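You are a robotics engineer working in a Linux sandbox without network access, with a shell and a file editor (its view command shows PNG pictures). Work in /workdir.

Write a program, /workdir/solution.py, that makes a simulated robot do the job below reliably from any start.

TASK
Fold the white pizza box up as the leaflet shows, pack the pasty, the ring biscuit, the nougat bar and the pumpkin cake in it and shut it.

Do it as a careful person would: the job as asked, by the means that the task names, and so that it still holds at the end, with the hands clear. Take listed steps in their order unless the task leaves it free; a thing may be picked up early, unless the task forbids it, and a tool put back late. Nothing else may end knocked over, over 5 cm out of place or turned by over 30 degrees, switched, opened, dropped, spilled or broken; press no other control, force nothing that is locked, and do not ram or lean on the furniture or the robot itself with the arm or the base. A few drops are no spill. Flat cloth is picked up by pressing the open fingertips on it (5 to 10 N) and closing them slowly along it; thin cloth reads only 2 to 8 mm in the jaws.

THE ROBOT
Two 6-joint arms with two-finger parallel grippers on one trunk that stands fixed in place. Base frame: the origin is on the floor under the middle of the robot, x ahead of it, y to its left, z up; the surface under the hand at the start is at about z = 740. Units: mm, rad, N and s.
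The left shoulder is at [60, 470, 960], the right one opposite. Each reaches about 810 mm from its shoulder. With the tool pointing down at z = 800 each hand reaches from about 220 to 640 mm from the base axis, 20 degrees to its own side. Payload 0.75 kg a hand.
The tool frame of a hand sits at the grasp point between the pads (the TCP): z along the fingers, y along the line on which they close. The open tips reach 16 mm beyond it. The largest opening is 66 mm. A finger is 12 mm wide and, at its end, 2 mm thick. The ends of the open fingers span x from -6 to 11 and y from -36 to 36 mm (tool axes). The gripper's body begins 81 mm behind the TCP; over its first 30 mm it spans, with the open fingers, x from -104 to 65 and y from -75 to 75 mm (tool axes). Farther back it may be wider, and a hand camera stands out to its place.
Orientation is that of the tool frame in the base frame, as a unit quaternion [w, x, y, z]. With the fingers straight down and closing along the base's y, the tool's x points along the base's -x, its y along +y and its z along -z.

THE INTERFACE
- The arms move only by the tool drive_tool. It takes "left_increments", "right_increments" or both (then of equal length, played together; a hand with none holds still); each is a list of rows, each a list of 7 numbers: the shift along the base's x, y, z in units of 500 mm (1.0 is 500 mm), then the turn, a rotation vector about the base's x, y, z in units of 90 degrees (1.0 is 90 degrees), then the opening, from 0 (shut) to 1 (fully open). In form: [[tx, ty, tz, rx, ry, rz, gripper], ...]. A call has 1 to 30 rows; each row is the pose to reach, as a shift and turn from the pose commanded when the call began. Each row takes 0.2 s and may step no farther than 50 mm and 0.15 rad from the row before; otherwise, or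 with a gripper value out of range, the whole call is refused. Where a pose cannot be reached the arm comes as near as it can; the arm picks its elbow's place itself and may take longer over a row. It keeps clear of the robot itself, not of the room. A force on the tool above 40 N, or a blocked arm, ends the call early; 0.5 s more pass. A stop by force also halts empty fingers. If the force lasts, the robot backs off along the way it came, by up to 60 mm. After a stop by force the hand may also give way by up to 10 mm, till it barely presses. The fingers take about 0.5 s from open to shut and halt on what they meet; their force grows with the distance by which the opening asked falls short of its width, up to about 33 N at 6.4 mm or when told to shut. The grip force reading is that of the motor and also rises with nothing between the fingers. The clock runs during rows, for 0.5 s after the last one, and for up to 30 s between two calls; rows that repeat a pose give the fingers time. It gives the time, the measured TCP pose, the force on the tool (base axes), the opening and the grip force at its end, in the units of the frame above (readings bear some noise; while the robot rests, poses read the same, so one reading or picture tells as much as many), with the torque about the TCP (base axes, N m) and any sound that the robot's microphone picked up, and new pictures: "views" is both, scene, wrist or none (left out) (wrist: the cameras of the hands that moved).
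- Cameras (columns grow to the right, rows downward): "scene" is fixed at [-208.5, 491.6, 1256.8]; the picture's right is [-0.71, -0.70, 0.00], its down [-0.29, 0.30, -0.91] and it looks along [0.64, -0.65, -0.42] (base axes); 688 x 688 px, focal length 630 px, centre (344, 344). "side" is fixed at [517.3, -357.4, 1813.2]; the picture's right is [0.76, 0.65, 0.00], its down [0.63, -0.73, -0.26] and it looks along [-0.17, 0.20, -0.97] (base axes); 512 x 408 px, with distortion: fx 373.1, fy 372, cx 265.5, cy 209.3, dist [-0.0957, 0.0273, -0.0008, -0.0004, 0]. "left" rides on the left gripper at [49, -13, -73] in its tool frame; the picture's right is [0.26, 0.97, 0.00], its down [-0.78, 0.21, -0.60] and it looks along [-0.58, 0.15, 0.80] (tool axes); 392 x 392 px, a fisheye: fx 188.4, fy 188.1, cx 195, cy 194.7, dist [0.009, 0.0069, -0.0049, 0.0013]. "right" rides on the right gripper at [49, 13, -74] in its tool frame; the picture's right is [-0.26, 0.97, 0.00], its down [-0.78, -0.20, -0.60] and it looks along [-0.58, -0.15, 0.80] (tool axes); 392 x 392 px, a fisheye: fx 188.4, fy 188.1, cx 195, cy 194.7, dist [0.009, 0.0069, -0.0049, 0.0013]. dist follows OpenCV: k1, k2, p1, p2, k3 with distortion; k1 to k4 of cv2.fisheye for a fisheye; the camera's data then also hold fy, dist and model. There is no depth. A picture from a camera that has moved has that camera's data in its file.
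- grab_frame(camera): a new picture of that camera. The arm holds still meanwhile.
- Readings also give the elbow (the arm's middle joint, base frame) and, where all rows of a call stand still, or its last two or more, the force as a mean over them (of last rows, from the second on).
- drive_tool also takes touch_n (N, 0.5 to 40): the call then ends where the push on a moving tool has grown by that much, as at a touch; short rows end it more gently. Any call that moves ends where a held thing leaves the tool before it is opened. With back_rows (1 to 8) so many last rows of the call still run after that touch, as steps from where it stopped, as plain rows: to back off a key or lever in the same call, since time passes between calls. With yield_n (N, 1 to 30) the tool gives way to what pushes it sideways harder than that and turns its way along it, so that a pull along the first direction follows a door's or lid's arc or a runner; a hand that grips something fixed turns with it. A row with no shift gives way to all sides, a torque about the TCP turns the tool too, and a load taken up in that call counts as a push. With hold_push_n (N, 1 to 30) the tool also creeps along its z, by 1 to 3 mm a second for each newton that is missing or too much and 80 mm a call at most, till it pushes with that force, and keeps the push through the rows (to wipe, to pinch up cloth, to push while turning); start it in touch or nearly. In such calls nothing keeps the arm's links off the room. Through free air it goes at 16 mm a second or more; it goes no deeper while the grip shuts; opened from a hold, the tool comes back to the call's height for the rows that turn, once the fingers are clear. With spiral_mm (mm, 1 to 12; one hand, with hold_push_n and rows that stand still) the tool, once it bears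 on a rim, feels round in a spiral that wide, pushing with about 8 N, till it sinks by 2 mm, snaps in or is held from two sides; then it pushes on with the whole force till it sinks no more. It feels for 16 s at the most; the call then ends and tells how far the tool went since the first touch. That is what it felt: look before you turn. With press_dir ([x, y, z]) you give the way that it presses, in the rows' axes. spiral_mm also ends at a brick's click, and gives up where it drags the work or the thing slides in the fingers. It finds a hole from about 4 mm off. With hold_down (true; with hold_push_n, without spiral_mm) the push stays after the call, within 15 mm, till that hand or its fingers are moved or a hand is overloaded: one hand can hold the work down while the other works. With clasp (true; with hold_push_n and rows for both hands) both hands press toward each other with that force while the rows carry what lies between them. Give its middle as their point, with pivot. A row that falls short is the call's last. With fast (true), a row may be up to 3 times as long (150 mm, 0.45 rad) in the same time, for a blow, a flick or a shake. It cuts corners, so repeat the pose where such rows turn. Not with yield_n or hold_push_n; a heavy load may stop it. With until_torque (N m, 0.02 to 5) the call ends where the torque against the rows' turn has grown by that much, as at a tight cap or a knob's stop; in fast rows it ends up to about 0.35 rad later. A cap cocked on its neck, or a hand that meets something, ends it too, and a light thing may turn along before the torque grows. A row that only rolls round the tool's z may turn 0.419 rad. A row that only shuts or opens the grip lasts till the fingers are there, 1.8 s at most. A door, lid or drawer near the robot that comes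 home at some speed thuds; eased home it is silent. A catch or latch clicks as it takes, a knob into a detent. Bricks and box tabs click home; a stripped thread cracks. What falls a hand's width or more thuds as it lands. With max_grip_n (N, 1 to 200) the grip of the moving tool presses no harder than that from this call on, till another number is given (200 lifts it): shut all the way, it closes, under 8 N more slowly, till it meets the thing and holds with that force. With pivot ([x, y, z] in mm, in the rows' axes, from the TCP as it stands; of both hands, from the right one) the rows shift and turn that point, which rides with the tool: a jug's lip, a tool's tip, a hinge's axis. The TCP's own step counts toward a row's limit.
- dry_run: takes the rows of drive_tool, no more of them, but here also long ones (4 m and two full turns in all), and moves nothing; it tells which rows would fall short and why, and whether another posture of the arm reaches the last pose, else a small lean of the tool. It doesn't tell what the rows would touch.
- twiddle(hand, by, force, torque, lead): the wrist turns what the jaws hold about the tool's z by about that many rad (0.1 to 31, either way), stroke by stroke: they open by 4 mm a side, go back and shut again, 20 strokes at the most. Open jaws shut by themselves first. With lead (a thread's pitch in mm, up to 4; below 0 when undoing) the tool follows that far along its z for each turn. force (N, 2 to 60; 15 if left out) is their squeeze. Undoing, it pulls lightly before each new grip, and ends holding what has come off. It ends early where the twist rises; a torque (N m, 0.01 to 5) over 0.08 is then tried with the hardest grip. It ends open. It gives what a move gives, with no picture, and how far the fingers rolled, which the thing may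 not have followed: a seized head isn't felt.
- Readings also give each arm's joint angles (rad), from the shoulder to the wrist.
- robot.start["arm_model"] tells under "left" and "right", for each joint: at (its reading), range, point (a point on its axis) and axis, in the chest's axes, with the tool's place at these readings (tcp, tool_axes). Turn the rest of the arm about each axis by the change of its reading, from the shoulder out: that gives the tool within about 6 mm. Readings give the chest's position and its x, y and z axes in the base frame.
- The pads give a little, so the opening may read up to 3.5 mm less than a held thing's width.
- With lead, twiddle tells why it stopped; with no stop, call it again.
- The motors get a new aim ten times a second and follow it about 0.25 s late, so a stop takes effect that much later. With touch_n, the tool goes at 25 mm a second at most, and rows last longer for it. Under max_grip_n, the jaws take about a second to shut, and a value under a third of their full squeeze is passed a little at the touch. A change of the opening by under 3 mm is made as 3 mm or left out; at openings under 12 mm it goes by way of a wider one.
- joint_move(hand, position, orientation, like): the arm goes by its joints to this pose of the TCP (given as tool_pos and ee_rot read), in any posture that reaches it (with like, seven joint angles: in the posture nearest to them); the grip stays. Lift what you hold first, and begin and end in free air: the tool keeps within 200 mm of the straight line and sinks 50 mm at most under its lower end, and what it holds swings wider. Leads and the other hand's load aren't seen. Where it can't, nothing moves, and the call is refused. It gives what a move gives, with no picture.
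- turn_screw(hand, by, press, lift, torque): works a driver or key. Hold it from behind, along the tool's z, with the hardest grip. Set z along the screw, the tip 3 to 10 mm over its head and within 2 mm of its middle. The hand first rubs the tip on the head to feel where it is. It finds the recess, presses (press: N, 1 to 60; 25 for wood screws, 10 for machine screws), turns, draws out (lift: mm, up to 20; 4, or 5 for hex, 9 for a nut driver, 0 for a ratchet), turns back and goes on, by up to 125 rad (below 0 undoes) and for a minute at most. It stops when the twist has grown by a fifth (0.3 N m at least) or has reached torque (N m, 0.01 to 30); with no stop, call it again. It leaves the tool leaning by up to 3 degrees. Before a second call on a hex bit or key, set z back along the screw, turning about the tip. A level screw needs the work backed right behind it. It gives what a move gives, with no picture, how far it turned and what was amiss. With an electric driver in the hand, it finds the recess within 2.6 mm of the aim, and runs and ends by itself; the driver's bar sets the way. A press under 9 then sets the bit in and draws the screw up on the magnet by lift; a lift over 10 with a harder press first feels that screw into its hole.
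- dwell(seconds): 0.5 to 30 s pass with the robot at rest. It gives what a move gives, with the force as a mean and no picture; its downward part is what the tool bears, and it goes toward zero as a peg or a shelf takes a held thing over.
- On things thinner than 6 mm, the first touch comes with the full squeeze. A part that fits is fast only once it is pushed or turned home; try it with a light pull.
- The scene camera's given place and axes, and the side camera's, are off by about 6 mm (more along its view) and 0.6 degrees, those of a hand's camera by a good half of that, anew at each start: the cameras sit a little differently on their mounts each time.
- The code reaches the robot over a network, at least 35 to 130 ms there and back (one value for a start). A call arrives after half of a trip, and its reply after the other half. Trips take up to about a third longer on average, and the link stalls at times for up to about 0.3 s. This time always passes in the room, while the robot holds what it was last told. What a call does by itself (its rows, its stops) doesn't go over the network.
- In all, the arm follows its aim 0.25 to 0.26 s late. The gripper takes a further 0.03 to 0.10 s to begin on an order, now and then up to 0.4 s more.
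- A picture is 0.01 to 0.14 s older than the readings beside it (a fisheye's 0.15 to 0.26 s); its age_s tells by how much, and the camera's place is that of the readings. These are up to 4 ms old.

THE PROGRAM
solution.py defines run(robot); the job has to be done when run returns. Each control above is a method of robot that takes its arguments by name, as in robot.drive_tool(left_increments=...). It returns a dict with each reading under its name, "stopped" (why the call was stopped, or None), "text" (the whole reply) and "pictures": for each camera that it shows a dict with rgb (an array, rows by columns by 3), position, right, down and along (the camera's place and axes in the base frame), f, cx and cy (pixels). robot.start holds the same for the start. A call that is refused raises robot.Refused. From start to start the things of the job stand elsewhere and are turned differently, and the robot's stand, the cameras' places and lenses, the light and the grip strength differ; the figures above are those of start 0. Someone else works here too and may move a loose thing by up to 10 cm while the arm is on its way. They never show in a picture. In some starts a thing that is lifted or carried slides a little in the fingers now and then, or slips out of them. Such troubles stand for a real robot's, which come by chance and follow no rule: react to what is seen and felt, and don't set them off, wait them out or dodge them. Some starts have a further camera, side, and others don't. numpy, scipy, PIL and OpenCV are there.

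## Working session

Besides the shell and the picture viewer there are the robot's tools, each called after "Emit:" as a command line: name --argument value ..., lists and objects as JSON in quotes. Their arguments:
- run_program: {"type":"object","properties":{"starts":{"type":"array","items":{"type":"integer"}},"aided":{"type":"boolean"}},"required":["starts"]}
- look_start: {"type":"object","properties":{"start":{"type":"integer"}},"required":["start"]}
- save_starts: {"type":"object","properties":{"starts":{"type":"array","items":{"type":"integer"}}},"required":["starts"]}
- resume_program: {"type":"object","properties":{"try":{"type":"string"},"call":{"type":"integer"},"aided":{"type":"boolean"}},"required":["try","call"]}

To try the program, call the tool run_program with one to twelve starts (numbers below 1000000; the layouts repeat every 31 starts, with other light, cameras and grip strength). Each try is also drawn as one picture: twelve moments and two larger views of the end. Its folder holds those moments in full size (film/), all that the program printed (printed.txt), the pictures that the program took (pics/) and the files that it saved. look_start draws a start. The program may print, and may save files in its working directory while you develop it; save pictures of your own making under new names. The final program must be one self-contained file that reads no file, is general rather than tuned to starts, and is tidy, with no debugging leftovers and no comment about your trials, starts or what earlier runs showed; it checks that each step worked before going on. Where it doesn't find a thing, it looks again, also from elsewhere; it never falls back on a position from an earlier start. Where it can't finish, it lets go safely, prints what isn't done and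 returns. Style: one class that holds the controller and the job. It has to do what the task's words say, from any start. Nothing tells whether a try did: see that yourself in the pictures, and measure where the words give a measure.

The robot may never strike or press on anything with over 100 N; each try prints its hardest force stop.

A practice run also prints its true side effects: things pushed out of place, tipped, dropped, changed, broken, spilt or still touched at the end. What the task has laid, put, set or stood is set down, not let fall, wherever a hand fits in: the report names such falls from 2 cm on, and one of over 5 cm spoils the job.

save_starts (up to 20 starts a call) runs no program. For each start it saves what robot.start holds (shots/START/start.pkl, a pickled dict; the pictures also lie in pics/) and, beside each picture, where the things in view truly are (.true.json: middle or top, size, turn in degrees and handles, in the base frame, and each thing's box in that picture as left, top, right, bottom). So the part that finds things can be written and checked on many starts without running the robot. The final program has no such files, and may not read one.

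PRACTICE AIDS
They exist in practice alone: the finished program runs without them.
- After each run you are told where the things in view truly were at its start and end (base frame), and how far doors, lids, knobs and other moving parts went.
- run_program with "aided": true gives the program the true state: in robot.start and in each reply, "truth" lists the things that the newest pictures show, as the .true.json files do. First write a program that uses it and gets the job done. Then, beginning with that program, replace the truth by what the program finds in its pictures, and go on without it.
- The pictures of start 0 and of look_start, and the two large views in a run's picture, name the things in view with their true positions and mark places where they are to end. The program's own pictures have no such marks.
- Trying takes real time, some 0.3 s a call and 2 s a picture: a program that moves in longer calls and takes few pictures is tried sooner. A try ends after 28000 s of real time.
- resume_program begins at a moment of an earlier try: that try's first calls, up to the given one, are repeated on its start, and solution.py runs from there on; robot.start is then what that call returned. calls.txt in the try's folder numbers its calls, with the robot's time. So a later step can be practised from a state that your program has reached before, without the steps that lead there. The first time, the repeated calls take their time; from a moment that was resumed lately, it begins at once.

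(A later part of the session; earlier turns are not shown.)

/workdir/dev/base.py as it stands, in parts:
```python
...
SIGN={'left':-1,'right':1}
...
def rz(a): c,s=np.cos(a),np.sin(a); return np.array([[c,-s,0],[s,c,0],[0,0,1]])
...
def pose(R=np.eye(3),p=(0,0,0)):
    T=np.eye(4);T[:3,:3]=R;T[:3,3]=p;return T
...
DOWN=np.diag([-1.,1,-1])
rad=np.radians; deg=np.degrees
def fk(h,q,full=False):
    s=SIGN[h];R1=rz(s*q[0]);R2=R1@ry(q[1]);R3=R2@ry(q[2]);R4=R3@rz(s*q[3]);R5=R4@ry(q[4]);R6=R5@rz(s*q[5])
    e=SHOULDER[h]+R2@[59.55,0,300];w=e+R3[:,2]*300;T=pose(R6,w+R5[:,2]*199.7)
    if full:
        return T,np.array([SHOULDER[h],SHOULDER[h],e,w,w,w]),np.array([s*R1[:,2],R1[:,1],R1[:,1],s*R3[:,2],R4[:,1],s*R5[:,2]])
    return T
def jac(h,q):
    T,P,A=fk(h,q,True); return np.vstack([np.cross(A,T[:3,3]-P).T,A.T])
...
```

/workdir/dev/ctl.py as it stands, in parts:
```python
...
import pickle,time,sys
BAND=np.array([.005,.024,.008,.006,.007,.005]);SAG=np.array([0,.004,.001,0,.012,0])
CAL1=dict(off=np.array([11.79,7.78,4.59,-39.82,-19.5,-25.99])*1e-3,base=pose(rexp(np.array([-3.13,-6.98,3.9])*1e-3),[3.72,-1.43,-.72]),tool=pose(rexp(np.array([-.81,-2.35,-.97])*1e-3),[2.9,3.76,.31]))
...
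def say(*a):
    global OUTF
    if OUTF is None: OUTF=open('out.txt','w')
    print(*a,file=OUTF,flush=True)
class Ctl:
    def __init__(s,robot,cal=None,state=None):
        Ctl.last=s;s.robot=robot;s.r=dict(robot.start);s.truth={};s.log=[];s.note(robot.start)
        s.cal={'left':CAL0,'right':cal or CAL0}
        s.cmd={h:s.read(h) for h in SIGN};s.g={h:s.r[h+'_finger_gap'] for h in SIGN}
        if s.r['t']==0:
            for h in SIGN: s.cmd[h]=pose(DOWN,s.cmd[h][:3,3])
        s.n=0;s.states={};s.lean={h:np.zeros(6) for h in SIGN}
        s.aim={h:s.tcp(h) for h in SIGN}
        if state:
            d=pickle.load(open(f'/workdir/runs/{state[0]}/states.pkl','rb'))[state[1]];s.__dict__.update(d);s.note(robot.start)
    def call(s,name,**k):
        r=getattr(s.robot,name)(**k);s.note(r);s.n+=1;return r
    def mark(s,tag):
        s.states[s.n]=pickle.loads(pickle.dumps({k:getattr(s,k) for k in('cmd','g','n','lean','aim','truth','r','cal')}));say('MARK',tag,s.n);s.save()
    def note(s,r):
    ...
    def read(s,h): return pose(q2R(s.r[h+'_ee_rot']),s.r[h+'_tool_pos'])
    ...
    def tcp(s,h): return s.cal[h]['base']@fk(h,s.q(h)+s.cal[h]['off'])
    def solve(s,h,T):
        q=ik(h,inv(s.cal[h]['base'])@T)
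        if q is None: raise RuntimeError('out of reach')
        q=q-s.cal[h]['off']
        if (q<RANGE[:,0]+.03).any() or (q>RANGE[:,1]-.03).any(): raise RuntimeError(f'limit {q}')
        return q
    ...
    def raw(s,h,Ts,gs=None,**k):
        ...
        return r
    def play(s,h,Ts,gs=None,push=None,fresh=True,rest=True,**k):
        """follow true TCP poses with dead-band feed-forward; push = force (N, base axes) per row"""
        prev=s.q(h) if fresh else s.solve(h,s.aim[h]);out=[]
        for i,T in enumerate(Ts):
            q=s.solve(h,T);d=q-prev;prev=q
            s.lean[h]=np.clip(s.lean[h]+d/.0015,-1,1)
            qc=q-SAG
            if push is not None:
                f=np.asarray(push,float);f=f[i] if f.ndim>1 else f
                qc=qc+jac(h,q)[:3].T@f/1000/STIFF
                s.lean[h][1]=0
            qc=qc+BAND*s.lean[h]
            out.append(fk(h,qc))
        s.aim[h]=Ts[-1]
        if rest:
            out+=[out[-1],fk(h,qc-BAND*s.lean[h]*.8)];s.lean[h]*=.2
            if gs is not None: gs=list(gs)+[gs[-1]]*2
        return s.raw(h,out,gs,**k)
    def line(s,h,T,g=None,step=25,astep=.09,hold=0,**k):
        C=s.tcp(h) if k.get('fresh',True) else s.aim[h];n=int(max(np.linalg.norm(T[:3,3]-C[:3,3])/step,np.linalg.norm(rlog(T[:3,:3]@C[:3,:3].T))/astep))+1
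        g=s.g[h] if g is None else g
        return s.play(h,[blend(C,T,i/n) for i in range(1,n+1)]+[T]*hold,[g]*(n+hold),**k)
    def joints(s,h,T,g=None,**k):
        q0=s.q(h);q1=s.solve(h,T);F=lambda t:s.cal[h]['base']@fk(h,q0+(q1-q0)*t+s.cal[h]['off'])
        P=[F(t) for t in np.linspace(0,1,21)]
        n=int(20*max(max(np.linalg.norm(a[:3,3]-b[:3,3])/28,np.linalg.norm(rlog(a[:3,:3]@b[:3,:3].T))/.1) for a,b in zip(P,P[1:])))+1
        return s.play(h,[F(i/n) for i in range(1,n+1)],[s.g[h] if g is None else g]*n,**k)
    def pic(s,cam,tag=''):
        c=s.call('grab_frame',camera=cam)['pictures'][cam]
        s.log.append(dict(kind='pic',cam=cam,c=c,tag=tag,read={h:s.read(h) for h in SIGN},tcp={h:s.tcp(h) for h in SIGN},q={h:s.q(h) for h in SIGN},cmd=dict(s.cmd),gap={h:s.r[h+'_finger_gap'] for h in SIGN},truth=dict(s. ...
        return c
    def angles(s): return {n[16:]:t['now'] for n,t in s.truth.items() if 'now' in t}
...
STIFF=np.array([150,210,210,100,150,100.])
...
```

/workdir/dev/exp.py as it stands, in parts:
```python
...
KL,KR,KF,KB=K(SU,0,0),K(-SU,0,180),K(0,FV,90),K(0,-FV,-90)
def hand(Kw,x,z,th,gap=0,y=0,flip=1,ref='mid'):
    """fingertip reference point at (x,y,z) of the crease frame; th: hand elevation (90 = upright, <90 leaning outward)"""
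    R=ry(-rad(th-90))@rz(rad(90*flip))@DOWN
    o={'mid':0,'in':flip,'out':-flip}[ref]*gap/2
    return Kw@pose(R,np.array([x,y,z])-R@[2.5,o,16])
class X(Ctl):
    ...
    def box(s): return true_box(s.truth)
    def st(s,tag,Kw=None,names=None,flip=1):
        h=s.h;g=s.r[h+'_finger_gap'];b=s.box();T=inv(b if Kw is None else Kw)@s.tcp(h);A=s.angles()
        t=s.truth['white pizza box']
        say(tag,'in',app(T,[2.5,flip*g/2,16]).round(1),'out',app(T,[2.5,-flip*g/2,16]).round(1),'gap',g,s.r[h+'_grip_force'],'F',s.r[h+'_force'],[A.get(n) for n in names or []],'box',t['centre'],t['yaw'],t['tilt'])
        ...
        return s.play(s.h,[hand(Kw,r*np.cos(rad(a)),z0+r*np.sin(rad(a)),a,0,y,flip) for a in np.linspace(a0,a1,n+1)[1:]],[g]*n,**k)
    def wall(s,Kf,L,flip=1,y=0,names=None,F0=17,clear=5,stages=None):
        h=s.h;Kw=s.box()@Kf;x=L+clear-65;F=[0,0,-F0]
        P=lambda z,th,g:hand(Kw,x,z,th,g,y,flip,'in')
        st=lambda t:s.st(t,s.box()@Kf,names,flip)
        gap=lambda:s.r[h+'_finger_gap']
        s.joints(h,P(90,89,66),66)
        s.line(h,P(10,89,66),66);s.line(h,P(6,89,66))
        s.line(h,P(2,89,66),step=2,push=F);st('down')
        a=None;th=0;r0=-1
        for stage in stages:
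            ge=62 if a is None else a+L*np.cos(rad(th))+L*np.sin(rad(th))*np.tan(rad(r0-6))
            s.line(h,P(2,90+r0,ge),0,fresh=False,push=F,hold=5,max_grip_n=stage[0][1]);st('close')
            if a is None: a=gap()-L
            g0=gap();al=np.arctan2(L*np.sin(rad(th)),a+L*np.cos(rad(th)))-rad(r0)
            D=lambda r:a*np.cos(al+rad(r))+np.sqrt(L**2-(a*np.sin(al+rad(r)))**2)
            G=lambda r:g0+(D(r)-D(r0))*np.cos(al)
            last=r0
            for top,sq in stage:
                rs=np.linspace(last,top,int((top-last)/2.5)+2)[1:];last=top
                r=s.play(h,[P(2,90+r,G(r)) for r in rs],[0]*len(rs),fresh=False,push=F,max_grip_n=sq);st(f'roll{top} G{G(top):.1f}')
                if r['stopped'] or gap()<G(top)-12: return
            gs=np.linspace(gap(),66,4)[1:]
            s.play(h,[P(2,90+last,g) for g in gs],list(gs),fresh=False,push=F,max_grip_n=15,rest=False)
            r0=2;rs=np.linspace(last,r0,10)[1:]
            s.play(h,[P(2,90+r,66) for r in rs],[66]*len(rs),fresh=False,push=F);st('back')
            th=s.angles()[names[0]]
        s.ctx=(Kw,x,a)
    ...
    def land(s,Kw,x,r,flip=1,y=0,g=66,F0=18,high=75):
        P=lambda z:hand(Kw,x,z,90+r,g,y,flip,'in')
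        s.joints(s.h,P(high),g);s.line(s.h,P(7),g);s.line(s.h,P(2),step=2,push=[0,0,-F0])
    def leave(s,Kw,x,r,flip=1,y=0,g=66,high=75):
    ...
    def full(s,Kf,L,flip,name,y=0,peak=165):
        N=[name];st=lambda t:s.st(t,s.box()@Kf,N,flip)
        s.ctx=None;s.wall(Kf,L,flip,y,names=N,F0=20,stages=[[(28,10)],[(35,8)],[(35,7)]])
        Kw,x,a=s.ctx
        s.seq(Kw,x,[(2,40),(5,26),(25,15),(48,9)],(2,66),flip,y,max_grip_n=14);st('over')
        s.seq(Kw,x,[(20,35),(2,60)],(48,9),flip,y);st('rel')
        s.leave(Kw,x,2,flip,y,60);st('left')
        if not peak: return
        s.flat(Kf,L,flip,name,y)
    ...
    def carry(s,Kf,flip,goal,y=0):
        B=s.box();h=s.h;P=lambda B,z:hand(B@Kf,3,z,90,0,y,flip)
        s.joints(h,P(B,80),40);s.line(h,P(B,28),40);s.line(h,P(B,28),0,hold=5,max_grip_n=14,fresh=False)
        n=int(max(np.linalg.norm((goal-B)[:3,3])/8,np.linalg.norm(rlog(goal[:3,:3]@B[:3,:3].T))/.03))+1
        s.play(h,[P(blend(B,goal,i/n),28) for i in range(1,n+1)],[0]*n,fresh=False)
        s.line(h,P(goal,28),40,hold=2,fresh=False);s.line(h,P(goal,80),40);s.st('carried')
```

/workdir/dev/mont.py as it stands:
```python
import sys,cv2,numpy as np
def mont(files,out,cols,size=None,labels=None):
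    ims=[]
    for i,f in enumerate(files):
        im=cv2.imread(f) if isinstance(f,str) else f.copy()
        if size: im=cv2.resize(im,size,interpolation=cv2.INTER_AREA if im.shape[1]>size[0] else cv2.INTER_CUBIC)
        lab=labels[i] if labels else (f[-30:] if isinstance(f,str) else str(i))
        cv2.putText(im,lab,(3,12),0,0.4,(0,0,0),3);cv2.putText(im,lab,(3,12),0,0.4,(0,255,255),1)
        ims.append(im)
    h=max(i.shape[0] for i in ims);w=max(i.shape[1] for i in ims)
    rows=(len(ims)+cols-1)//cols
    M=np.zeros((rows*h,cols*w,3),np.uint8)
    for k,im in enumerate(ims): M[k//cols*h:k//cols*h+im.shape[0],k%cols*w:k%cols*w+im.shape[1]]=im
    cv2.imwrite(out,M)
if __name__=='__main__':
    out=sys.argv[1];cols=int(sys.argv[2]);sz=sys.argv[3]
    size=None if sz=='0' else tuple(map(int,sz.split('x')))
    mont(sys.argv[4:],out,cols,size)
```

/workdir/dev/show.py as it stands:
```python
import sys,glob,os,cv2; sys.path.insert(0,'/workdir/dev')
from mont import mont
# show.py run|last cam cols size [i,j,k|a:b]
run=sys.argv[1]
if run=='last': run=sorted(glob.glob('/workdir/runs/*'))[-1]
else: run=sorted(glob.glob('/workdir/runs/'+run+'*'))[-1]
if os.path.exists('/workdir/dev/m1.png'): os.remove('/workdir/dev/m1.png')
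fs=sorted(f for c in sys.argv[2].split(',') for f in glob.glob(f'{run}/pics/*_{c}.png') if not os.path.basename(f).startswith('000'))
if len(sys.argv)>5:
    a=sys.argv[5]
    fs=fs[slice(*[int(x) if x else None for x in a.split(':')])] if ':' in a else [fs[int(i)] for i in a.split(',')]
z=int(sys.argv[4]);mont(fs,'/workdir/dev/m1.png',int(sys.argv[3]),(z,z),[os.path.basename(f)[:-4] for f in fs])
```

```bash
cd /workdir
python3 - <<'EOF'
s=open('/workdir/dev/ctl.py').read()
s=s.replace("""        if s.r['t']==0:
            for h in SIGN: s.cmd[h]=pose(DOWN,s.cmd[h][:3,3])
        s.n=0;s.states={};s.lean={h:np.zeros(6) for h in SIGN}
""","""        s.n=0;s.states={};s.lean={h:np.zeros(6) for h in SIGN};s.bias={h:np.zeros(6) for h in SIGN}
        if s.r['t']==0:
            for h in ('right',):
                p=s.cmd[h][:3,3]+[0,0,10];s.call('joint_move',hand=h,position=list(p),orientation=[0,0,1,0]);s.cmd[h]=pose(DOWN,p)
""")
s=s.replace("'lean','aim'","'lean','bias','aim'")
a=s.index("    def play(");b=s.index("    def line(")
s=s[:a]+'''    def play(s,h,Ts,gs=None,push=None,fresh=True,rest=True,learn=False,**k):
        """follow true TCP poses with dead-band feed-forward; push = force (N, base axes) per row"""
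        prev=s.q(h) if fresh else s.solve(h,s.aim[h]);out=[];run=np.zeros(6)
        for i,T in enumerate(Ts):
            q=s.solve(h,T);d=q-prev;prev=q
            s.lean[h]=np.clip(s.lean[h]+d/.0012,-1,1);run=np.where(run*d<0,0,run)+d
            F,P,A=fk(h,q,True);lever=(np.cross((F[:3,3]+P[3])/2-P,[0,0,-1])*A).sum(1)/1000
            band=BAND+[0,.023*lever[1],0,0,0,0];qc=q-SAG*lever+s.bias[h]
            if push is not None:
                f=np.asarray(push,float);f=f[i] if f.ndim>1 else f
                qc=qc+jac(h,q)[:3].T@f/1000/STIFF;band=band*.7
            out.append(fk(h,qc+band*s.lean[h]))
        s.aim[h]=Ts[-1]
        if rest and push is None:
            out+=[out[-1],fk(h,qc+band*s.lean[h]*.3)];s.lean[h]*=.3
            if gs is not None: gs=list(gs)+[gs[-1]]*2
        r=s.raw(h,out,gs,**k)
        if learn: s.bias[h]+=np.clip(q-s.q(h),-.01,.01)*.6*(np.abs(run)>.002)
        return r
    def settle(s,h,T,tol=1.):
        for _ in range(3):
            if np.linalg.norm(s.tcp(h)[:2,3]-T[:2,3])<tol: break
            s.play(h,[T],learn=True)
'''+s[b:]
s=s.replace("BAND=np.array([.005,.024,.008,.006,.007,.005]);SAG=np.array([0,.004,.001,0,.012,0])","BAND=np.array([3.5,9.5,9,4,5.5,3])*1e-3;SAG=np.array([0,55,23,80,85,0])*1e-3")
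open('/workdir/dev/ctl.py','w').write(s)
s=open('/workdir/dev/exp.py').read()
s=s.replace("""        s.joints(h,P(90,89,66),66)
        s.line(h,P(10,89,66),66);s.line(h,P(6,89,66))
        s.line(h,P(2,89,66),step=2,push=F);st('down')
""","""        s.land(Kw,x,-1,flip,y,F0=F0);st('down')
""")
s=s.replace("""s.joints(s.h,P(high),g);s.line(s.h,P(7),g);s.line(s.h,P(2),step=2,push=[0,0,-F0])""",
"""s.joints(s.h,P(high),g);s.line(s.h,P(9),g,learn=True);s.settle(s.h,P(8))
        s.play(s.h,[P(5),P(2),P(.5),P(.5),P(2),P(2)],push=np.outer([0,0,0,0,.6,1],[0,0,-F0]))""")
s=s.replace("F0=20,stages","F0=16,stages").replace("F0=18","F0=15").replace("F0=22","F0=18")
s=s.replace("""s.ctx=None;s.wall""","""s.ctx=None;s.wall""")
open('/workdir/dev/exp.py','w').write(s)
EOF
cat > solution.py <<'EOF'
import sys; sys.path.insert(0,'/workdir/dev')
from exp import *
@main
def run(robot):
    c=X(robot,CAL1);h='right'
    c.full(KL,50.8,1,'left side');c.mark('left')
    c.carry(KL,1,pose(rz(rad(-3)),[405,-215,740]));c.mark('moved')
    c.full(KR,50.8,-1,'right side');c.mark('right')
    c.pic('scene');c.pic('side')
EOF
```

```text
(no output)
```

Emit:
run_program --starts '[1]' --aided true

```text
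start 1: the program ran to its end; ended at 14 s after 7 calls; force stops 0; side effects: none; picture: runs/018_start1/film.png
truly, at the start (base frame, mm): white pizza box middle [369.0, -197.0, 741.0], turned 172.0 degrees; pasty middle [497.0, 80.0, 754.0], turned -160.0 degrees; white pizza box inside top [369.0, -199.0, 742.0], turned 172.0 degrees; ring biscuit middle [487.0, 157.0, 753.0], turned -164.0 degrees; nougat bar middle [452.0, 218.0, 753.0], turned -167.0 degrees; pumpkin cake middle [446.0, 276.0, 754.0], turned -162.0 degrees; white pizza box front wall middle [385.0, -77.0, 741.0], turned to -0.0 degrees (shut 90.0, open 0.0); white pizza box wall top middle [389.0, -49.0, 741.0], turned to -0.0 degrees (shut 90.0, open 0.0); white pizza box right front ear middle [270.0, -61.0, 741.0], turned to -0.0 degrees (shut 90.0, open 0.0); white pizza box inner wall middle [393.0, -22.0, 741.0], turned to 0.0 degrees (shut 90.0, open 0.0); baking sheet middle [470.0, 175.0, 744.0], turned -164.0 degrees; white pizza box right side middle [253.0, -181.0, 741.0], turned to 0.0 degrees (shut 90.0, open 0.0); white pizza box left front ear middle [501.0, -92.0, 741.0], turned to -0.0 degrees (shut 90.0, open 0.0); white pizza box left side middle [484.0, -213.0, 741.0], turned to 0.0 degrees (shut 90.0, open 0.0); white pizza box back wall middle [352.0, -317.0, 741.0], turned to -0.0 degrees (shut 90.0, open 0.0); white pizza box right back ear middle [237.0, -301.0, 741.0], turned to 0.0 degrees (shut 90.0, open 0.0)
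truly, at the end (base frame, mm): white pizza box middle [373.0, -199.0, 741.0], turned 172.0 degrees; pasty middle [497.0, 80.0, 754.0], turned -160.0 degrees; white pizza box inside top [373.0, -201.0, 742.0], turned 172.0 degrees; ring biscuit middle [487.0, 157.0, 753.0], turned -164.0 degrees; nougat bar middle [452.0, 218.0, 753.0], turned -167.0 degrees; pumpkin cake middle [446.0, 276.0, 754.0], turned -162.0 degrees; white pizza box left side middle [489.0, -216.0, 741.0], turned to 0.0 degrees (shut 90.0, open 0.0); white pizza box left front ear middle [506.0, -95.0, 741.0], turned to 0.0 degrees (shut 90.0, open 0.0); white pizza box left back ear middle [471.0, -335.0, 741.0], turned to 0.0 degrees (shut 90.0, open 0.0); white pizza box front wall middle [391.0, -79.0, 741.0], turned to 0.0 degrees (shut 90.0, open 0.0); white pizza box back wall middle [356.0, -319.0, 741.0], turned to 0.0 degrees (shut 90.0, open 0.0); white pizza box wall top middle [395.0, -52.0, 741.0], turned to -0.0 degrees (shut 90.0, open 0.0); box leaflet middle [626.0, -268.0, 873.0], turned -93.0 degrees; white pizza box inner wall middle [399.0, -24.0, 741.0], turned to -0.0 degrees (shut 90.0, open 0.0); white pizza box right side middle [258.0, -182.0, 741.0], turned to 0.0 degrees (shut 90.0, open 0.0); white pizza box right front ear middle [276.0, -62.0, 741.0], turned to 0.0 degrees (shut 90.0, open 0.0)
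truly, parts that move: white pizza box front wall turns from 90 (shut) to 0 (open) degrees: -0 at the start, -0 to -0 on the way, 0 at the end; white pizza box wall top turns from 90 (shut) to 0 (open) degrees: -0 at the start, -0 to -0 on the way, -0 at the end; white pizza box right front ear turns from 90 (shut) to 0 (open) degrees: -0 at the start, -0 to -0 on the way, 0 at the end; white pizza box inner wall turns from 90 (shut) to 0 (open) degrees: 0 at the start, 0 to 0 on the way, -0 at the end; white pizza box right side turns from 90 (shut) to 0 (open) degrees: 0 at the start, 0 to 0 on the way, 0 at the end; white pizza box left front ear turns from 90 (shut) to 0 (open) degrees: -0 at the start, -0 to -0 on the way, 0 at the end; white pizza box left side turns from 90 (shut) to 0 (open) degrees: 0 at the start, 0 to 0.1 on the way, 0 at the end; white pizza box back wall turns from 90 (shut) to 0 (open) degrees: -0 at the start, -0 to -0 on the way, 0 at the end
```

```bash
cd /workdir; ls runs | tail -1; cat runs/$(ls runs | tail -1)/out.txt | cut -c1-200; python3 dev/show.py last scene,side 2 600
```

```text
018_start1
down in [-9.4  0.9  2.1] out [55.9  1.   0.7] gap 65.3 0.2 F [8.8, 5.8, 11.3] [0.0] box [368.0, -198.0, 741.0] 172.0 0
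close in [-9.3  0.7  2.1] out [49.9  0.3  0.7] gap 59.2 8.3 F [6.2, 2.6, 13.5] [0.1] box [368.0, -198.0, 741.0] 172.0 0
roll28 G58.0 in [-9.   0.6  3. ] out [16.2  1.  15.8] gap 28.2 0.0 F [0.6, 4.2, 6.0] [0.0] box [373.0, -199.0, 741.0] 172.0 0
Traceback (most recent call last):
  File "/workdir/dev/ctl.py", line 103, in run
    try: f(robot)
         ~^^^^^^^
  File "solution.py", line 6, in run
    c.full(KL,50.8,1,'left side');c.mark('left')
    ~~~~~~^^^^^^^^^^^^^^^^^^^^^^^
  File "/workdir/dev/exp.py", line 79, in full
    Kw,x,a=s.ctx
    ^^^^^^
TypeError: cannot unpack non-iterable NoneType object
Traceback (most recent call last):
  File "/workdir/dev/show.py", line 12, in <module>
    z=int(sys.argv[4]);mont(fs,'/workdir/dev/m1.png',int(sys.argv[3]),(z,z),[os.path.basename(f)[:-4] for f in fs])
                       ~~~~^^^^^^^^^^^^^^^^^^^^^^^^^^^^^^^^^^^^^^^^^^^^^^^^^^^^^^^^^^^^^^^^^^^^^^^^^^^^^^^^^^^^^^^^
  File "/workdir/dev/mont.py", line 10, in mont
    h=max(i.shape[0] for i in ims);w=max(i.shape[1] for i in ims)
ValueError: max() iterable argument is empty
```

```bash
cd /workdir; cat > solution.py <<'EOF'
import sys; sys.path.insert(0,'/workdir/dev')
from exp import *
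@main
def run(robot):
    c=X(robot,CAL1);h='right';L=50.8;x=-10;F=[0,0,-16];first=True
    for slow in (1,0):
     for sq in (8,12):
      for r0 in (-3,-2.4,-1.9,-1.4,-.9,-.3):
        if not slow and (sq==12 or r0<-2.5): continue
        Kw=c.box()@KL;P=lambda z,r,g:hand(Kw,x,z,90+r,g,0,1,'in')
        c.land(Kw,x,r0,F0=16,high=60 if first else 12);first=False
        c.line(h,P(2,r0,62),0,fresh=False,push=F,hold=5,max_grip_n=sq)
        g=c.r[h+'_finger_gap'];T=inv(c.box()@KL)@c.tcp(h);i,o=app(T,[2.5,g/2,16]),app(T,[2.5,-g/2,16]);gf=c.r[h+'_grip_force'];f=c.r[h+'_force'];tq=c.r[h+'_wrist_torque']
        rs=list(np.arange(r0+.5,r0+3.1,.5))+[4,6,8,10] if slow else [2.5,5,7.5,10]
        if g>52: c.play(h,[P(2,r,g) for r in rs],[0]*len(rs),fresh=False,push=F)
        say(slow,sq,r0,'in',i[[0,2]].round(1),'out',o[[0,2]].round(1),'g',g,gf,f,tq,'->',c.r[h+'_finger_gap'],c.r[h+'_grip_force'],c.angles()['left side'])
        c.line(h,P(2,10,66),66,fresh=False,push=F,hold=1);c.line(h,P(12,0,66),66,step=5)
EOF
```

```text
(no output)
```

Emit:
run_program --starts '[1]' --aided true

```text
start 1: the program ran to its end; ended at 200 s after 132 calls; force stops 0; side effects: none; picture: runs/019_start1/film.png
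truly, at the start (base frame, mm): white pizza box middle [369.0, -197.0, 741.0], turned 172.0 degrees; pasty middle [497.0, 80.0, 754.0], turned -160.0 degrees; white pizza box inside top [369.0, -199.0, 742.0], turned 172.0 degrees; ring biscuit middle [487.0, 157.0, 753.0], turned -164.0 degrees; nougat bar middle [452.0, 218.0, 753.0], turned -167.0 degrees; pumpkin cake middle [446.0, 276.0, 754.0], turned -162.0 degrees; white pizza box front wall middle [385.0, -77.0, 741.0], turned to -0.0 degrees (shut 90.0, open 0.0); white pizza box wall top middle [389.0, -49.0, 741.0], turned to -0.0 degrees (shut 90.0, open 0.0); white pizza box right front ear middle [270.0, -61.0, 741.0], turned to -0.0 degrees (shut 90.0, open 0.0); white pizza box inner wall middle [393.0, -22.0, 741.0], turned to 0.0 degrees (shut 90.0, open 0.0); baking sheet middle [470.0, 175.0, 744.0], turned -164.0 degrees; white pizza box right side middle [253.0, -181.0, 741.0], turned to 0.0 degrees (shut 90.0, open 0.0); white pizza box left front ear middle [501.0, -92.0, 741.0], turned to -0.0 degrees (shut 90.0, open 0.0); white pizza box left side middle [484.0, -213.0, 741.0], turned to 0.0 degrees (shut 90.0, open 0.0); white pizza box back wall middle [352.0, -317.0, 741.0], turned to -0.0 degrees (shut 90.0, open 0.0); white pizza box right back ear middle [237.0, -301.0, 741.0], turned to 0.0 degrees (shut 90.0, open 0.0)
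truly, at the end (base frame, mm): white pizza box middle [298.0, -207.0, 741.0], turned 172.0 degrees; pasty middle [497.0, 80.0, 754.0], turned -160.0 degrees; white pizza box inside top [298.0, -209.0, 743.0], turned 172.0 degrees; ring biscuit middle [487.0, 157.0, 753.0], turned -164.0 degrees; nougat bar middle [452.0, 218.0, 753.0], turned -167.0 degrees; pumpkin cake middle [446.0, 276.0, 754.0], turned -162.0 degrees; white pizza box left side middle [414.0, -223.0, 742.0], turned to 0.6 degrees (shut 90.0, open 0.0); white pizza box left front ear middle [430.0, -102.0, 742.0], turned to 0.0 degrees (shut 90.0, open 0.0); white pizza box left back ear middle [397.0, -342.0, 742.0], turned to 0.1 degrees (shut 90.0, open 0.0); white pizza box front wall middle [315.0, -87.0, 741.0], turned to 0.1 degrees (shut 90.0, open 0.0); white pizza box back wall middle [282.0, -327.0, 741.0], turned to 0.0 degrees (shut 90.0, open 0.0); white pizza box wall top middle [319.0, -59.0, 741.0], turned to -0.0 degrees (shut 90.0, open 0.0); white pizza box inner wall middle [322.0, -32.0, 741.0], turned to -0.0 degrees (shut 90.0, open 0.0); box leaflet middle [626.0, -268.0, 873.0], turned -93.0 degrees; white pizza box right side middle [183.0, -191.0, 741.0], turned to 0.0 degrees (shut 90.0, open 0.0); white pizza box left lid wing middle [371.0, -461.0, 741.0], turned to 0.0 degrees (shut 90.0, open 0.0)
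truly, parts that move: white pizza box front wall turns from 90 (shut) to 0 (open) degrees: -0 at the start, -0 to 0.1 on the way, 0.1 at the end; white pizza box wall top turns from 90 (shut) to 0 (open) degrees: -0 at the start, -0 to -0 on the way, -0 at the end; white pizza box right front ear turns from 90 (shut) to 0 (open) degrees: -0 at the start, -0 to -0 on the way, -0 at the end; white pizza box inner wall turns from 90 (shut) to 0 (open) degrees: 0 at the start, 0 to 0 on the way, -0 at the end; white pizza box right side turns from 90 (shut) to 0 (open) degrees: 0 at the start, 0 to 0 on the way, 0 at the end; white pizza box left front ear turns from 90 (shut) to 0 (open) degrees: -0 at the start, -0 to 0.1 on the way, 0 at the end; white pizza box left side turns from 90 (shut) to 0 (open) degrees: 0 at the start, 0 to 14.8 on the way, 0.6 at the end; white pizza box back wall turns from 90 (shut) to 0 (open) degrees: -0 at the start, -0 to -0 on the way, 0 at the end
```

```bash
cd /workdir; cat runs/$(ls runs | tail -1)/out.txt | cut -c1-200
```

```text
1 8 -3 in [-3.6  2.1] out [49.7 -0.1] g 53.4 7.2 [3.6, 1.0, 9.3] [0.21, -0.01, 0.05] -> 51.2 6.4 13.2
1 8 -2.4 in [-8.2  2. ] out [49.7 -0.1] g 57.9 6.4 [4.1, 1.2, 11.6] [0.15, 0.17, 0.04] -> 56.0 7.0 13.3
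1 8 -1.9 in [-8.9  2.2] out [49.9  0.4] g 58.9 7.8 [8.3, 4.5, 12.0] [0.07, 0.51, 0.02] -> 57.3 6.9 13.8
1 8 -1.4 in [-10.8   1.9] out [50.   0.5] g 60.8 7.8 [6.7, 3.4, 12.4] [-0.02, 0.38, 0.05] -> 54.7 0.1 0.0
1 8 -0.9 in [-10.3   2.1] out [49.9  1.2] g 60.2 6.9 [7.3, 3.6, 9.7] [0.05, 0.19, 0.03] -> 41.3 1.4 0.9
1 8 -0.3 in [-12.2   2.3] out [49.9  1.8] g 62.1 5.5 [7.4, 2.0, 14.4] [0.06, 0.55, 0.06] -> 50.6 0.7 0.0
1 12 -3 in [1.3 1.9] out [49.9 -0.1] g 48.6 10.0 [5.0, 0.4, 12.1] [0.08, 0.19, 0.05] -> 48.6 10.0 0.2
1 12 -2.4 in [-7.5  2. ] out [50.3 -0.2] g 57.9 9.9 [8.1, 3.5, 13.4] [-0.05, 0.44, 0.05] -> 56.0 10.2 14.1
1 12 -1.9 in [-8.7  1.9] out [50.2  0.3] g 58.9 10.9 [5.7, 4.3, 12.2] [0.14, 0.41, 0.07] -> 57.0 10.0 14.1
1 12 -1.4 in [-11.3   2.1] out [49.8  0.4] g 61.1 10.0 [7.9, 4.6, 12.1] [0.05, 0.49, 0.03] -> 60.5 10.4 14.8
1 12 -0.9 in [-12.3   2.2] out [49.8  1.1] g 62.1 10.0 [4.4, 1.8, 10.5] [0.03, 0.21, 0.05] -> 61.4 10.7 14.3
1 12 -0.3 in [-11.7   2.2] out [49.6  1.7] g 61.4 10.6 [5.3, 1.7, 12.1] [0.06, 0.43, 0.04] -> 58.6 11.0 12.2
0 8 -2.4 in [-4.2  2.1] out [50.5  0.2] g 54.7 5.5 [6.6, 3.6, 12.6] [0.03, 0.51, 0.07] -> 47.4 0.1 0.0
0 8 -1.9 in [-10.3   2.4] out [49.9  0.4] g 60.2 6.0 [6.1, 1.6, 12.6] [-0.05, 0.52, 0.06] -> 59.8 7.8 14.7
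0 8 -1.4 in [-9.   2.3] out [50.2  0.6] g 59.2 7.2 [3.2, 2.0, 14.7] [0.06, 0.49, -0.09] -> 58.9 6.1 13.9
0 8 -0.9 in [-9.   2.1] out [49.5  1.1] g 58.6 7.0 [5.9, 3.2, 11.6] [0.0, 0.31, -0.05] -> 45.1 1.3 0.8
0 8 -0.3 in [-10.    2.3] out [49.5  1.7] g 59.5 6.5 [5.0, 3.6, 10.7] [0.08, 0.34, -0.07] -> 42.2 0.0 0.6
```

```bash
cd /workdir
sed -i 's/s.land(Kw,x,-1,flip,y,F0=F0)/s.land(Kw,x,-1.3,flip,y,F0=F0)/; s/a=None;th=0;r0=-1$/a=None;th=0;r0=-1.3/; s/stages=\[\[(28,10)\],\[(35,8)\],\[(35,7)\]\]/stages=[[(28,12)],[(35,9)],[(35,8)]]/; s/F0=16,stages/F0=19,stages/; s/F0=17,clear=5/F0=17,clear=4/' dev/exp.py
cat > solution.py <<'EOF'
import sys; sys.path.insert(0,'/workdir/dev')
from exp import *
@main
def run(robot):
    c=X(robot,CAL1);h='right'
    c.full(KL,50.8,1,'left side');c.mark('left')
    c.carry(KL,1,pose(rz(rad(-3)),[405,-215,740]));c.mark('moved')
    c.full(KR,50.8,-1,'right side');c.mark('right')
    c.pic('scene');c.pic('side')
EOF
```

```text
(no output)
```

Emit:
run_program --starts '[1]' --aided true

```text
start 1: the program ran to its end; ended at 15 s after 7 calls; force stops 0; side effects: none; picture: runs/020_start1/film.png
truly, at the start (base frame, mm): white pizza box middle [369.0, -197.0, 741.0], turned 172.0 degrees; pasty middle [497.0, 80.0, 754.0], turned -160.0 degrees; white pizza box inside top [369.0, -199.0, 742.0], turned 172.0 degrees; ring biscuit middle [487.0, 157.0, 753.0], turned -164.0 degrees; nougat bar middle [452.0, 218.0, 753.0], turned -167.0 degrees; pumpkin cake middle [446.0, 276.0, 754.0], turned -162.0 degrees; white pizza box front wall middle [385.0, -77.0, 741.0], turned to -0.0 degrees (shut 90.0, open 0.0); white pizza box wall top middle [389.0, -49.0, 741.0], turned to -0.0 degrees (shut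 90.0, open 0.0); white pizza box right front ear middle [270.0, -61.0, 741.0], turned to -0.0 degrees (shut 90.0, open 0.0); white pizza box inner wall middle [393.0, -22.0, 741.0], turned to 0.0 degrees (shut 90.0, open 0.0); baking sheet middle [470.0, 175.0, 744.0], turned -164.0 degrees; white pizza box right side middle [253.0, -181.0, 741.0], turned to 0.0 degrees (shut 90.0, open 0.0); white pizza box left front ear middle [501.0, -92.0, 741.0], turned to -0.0 degrees (shut 90.0, open 0.0); white pizza box left side middle [484.0, -213.0, 741.0], turned to 0.0 degrees (shut 90.0, open 0.0); white pizza box back wall middle [352.0, -317.0, 741.0], turned to -0.0 degrees (shut 90.0, open 0.0); white pizza box right back ear middle [237.0, -301.0, 741.0], turned to 0.0 degrees (shut 90.0, open 0.0)
truly, at the end (base frame, mm): white pizza box middle [370.0, -198.0, 741.0], turned 172.0 degrees; pasty middle [497.0, 80.0, 754.0], turned -160.0 degrees; white pizza box inside top [370.0, -200.0, 742.0], turned 172.0 degrees; ring biscuit middle [487.0, 157.0, 753.0], turned -164.0 degrees; nougat bar middle [452.0, 218.0, 753.0], turned -167.0 degrees; pumpkin cake middle [446.0, 276.0, 754.0], turned -162.0 degrees; white pizza box left side middle [485.0, -215.0, 744.0], turned to 7.2 degrees (shut 90.0, open 0.0); white pizza box left back ear middle [468.0, -334.0, 744.0], turned to 0.0 degrees (shut 90.0, open 0.0); white pizza box left front ear middle [502.0, -94.0, 744.0], turned to 0.0 degrees (shut 90.0, open 0.0); white pizza box front wall middle [387.0, -78.0, 741.0], turned to 0.0 degrees (shut 90.0, open 0.0); white pizza box back wall middle [353.0, -318.0, 741.0], turned to 0.0 degrees (shut 90.0, open 0.0); box leaflet middle [626.0, -268.0, 873.0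], turned -93.0 degrees; white pizza box wall top middle [391.0, -51.0, 741.0], turned to -0.0 degrees (shut 90.0, open 0.0); white pizza box inner wall middle [395.0, -23.0, 741.0], turned to -0.0 degrees (shut 90.0, open 0.0); white pizza box right side middle [254.0, -182.0, 741.0], turned to 0.0 degrees (shut 90.0, open 0.0); white pizza box right back ear middle [238.0, -301.0, 741.0], turned to 0.0 degrees (shut 90.0, open 0.0)
truly, parts that move: white pizza box front wall turns from 90 (shut) to 0 (open) degrees: -0 at the start, -0 to -0 on the way, 0 at the end; white pizza box wall top turns from 90 (shut) to 0 (open) degrees: -0 at the start, -0 to -0 on the way, -0 at the end; white pizza box right front ear turns from 90 (shut) to 0 (open) degrees: -0 at the start, -0 to -0 on the way, -0 at the end; white pizza box inner wall turns from 90 (shut) to 0 (open) degrees: 0 at the start, 0 to 0 on the way, -0 at the end; white pizza box right side turns from 90 (shut) to 0 (open) degrees: 0 at the start, 0 to 0 on the way, 0 at the end; white pizza box left front ear turns from 90 (shut) to 0 (open) degrees: -0 at the start, -0 to -0 on the way, 0 at the end; white pizza box left side turns from 90 (shut) to 0 (open) degrees: 0 at the start, 0 to 7.2 on the way, 7.2 at the end; white pizza box back wall turns from 90 (shut) to 0 (open) degrees: -0 at the start, -0 to -0 on the way, 0 at the end
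```

```bash
cd /workdir; ls runs | tail -1; cat runs/$(ls runs | tail -1)/out.txt | cut -c1-200; python3 dev/show.py last scene,side 2 600
```

```text
020_start1
down in [-9.9 -0.4  2.1] out [55.4 -0.2  0.3] gap 65.3 0.2 F [5.6, 2.8, 10.8] [0.0] box [368.0, -197.0, 741.0] 172.0 0
close in [-9.9 -0.3  2.1] out [50.3 -0.2  0.4] gap 60.2 10.5 F [6.6, 2.6, 15.1] [0.3] box [368.0, -197.0, 741.0] 172.0 0
roll28 G58.8 in [-8.7 -1.   2.9] out [21.7 -0.8 18.6] gap 34.2 0.0 F [0.7, 4.3, 10.2] [7.2] box [370.0, -198.0, 741.0] 172.0 0
Traceback (most recent call last):
  File "/workdir/dev/ctl.py", line 103, in run
    try: f(robot)
         ~^^^^^^^
  File "solution.py", line 6, in run
    c.full(KL,50.8,1,'left side');c.mark('left')
    ~~~~~~^^^^^^^^^^^^^^^^^^^^^^^
  File "/workdir/dev/exp.py", line 79, in full
    Kw,x,a=s.ctx
    ^^^^^^
TypeError: cannot unpack non-iterable NoneType object
Traceback (most recent call last):
  File "/workdir/dev/show.py", line 12, in <module>
    z=int(sys.argv[4]);mont(fs,'/workdir/dev/m1.png',int(sys.argv[3]),(z,z),[os.path.basename(f)[:-4] for f in fs])
                       ~~~~^^^^^^^^^^^^^^^^^^^^^^^^^^^^^^^^^^^^^^^^^^^^^^^^^^^^^^^^^^^^^^^^^^^^^^^^^^^^^^^^^^^^^^^^
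  File "/workdir/dev/mont.py", line 10, in mont
    h=max(i.shape[0] for i in ims);w=max(i.shape[1] for i in ims)
ValueError: max() iterable argument is empty
```

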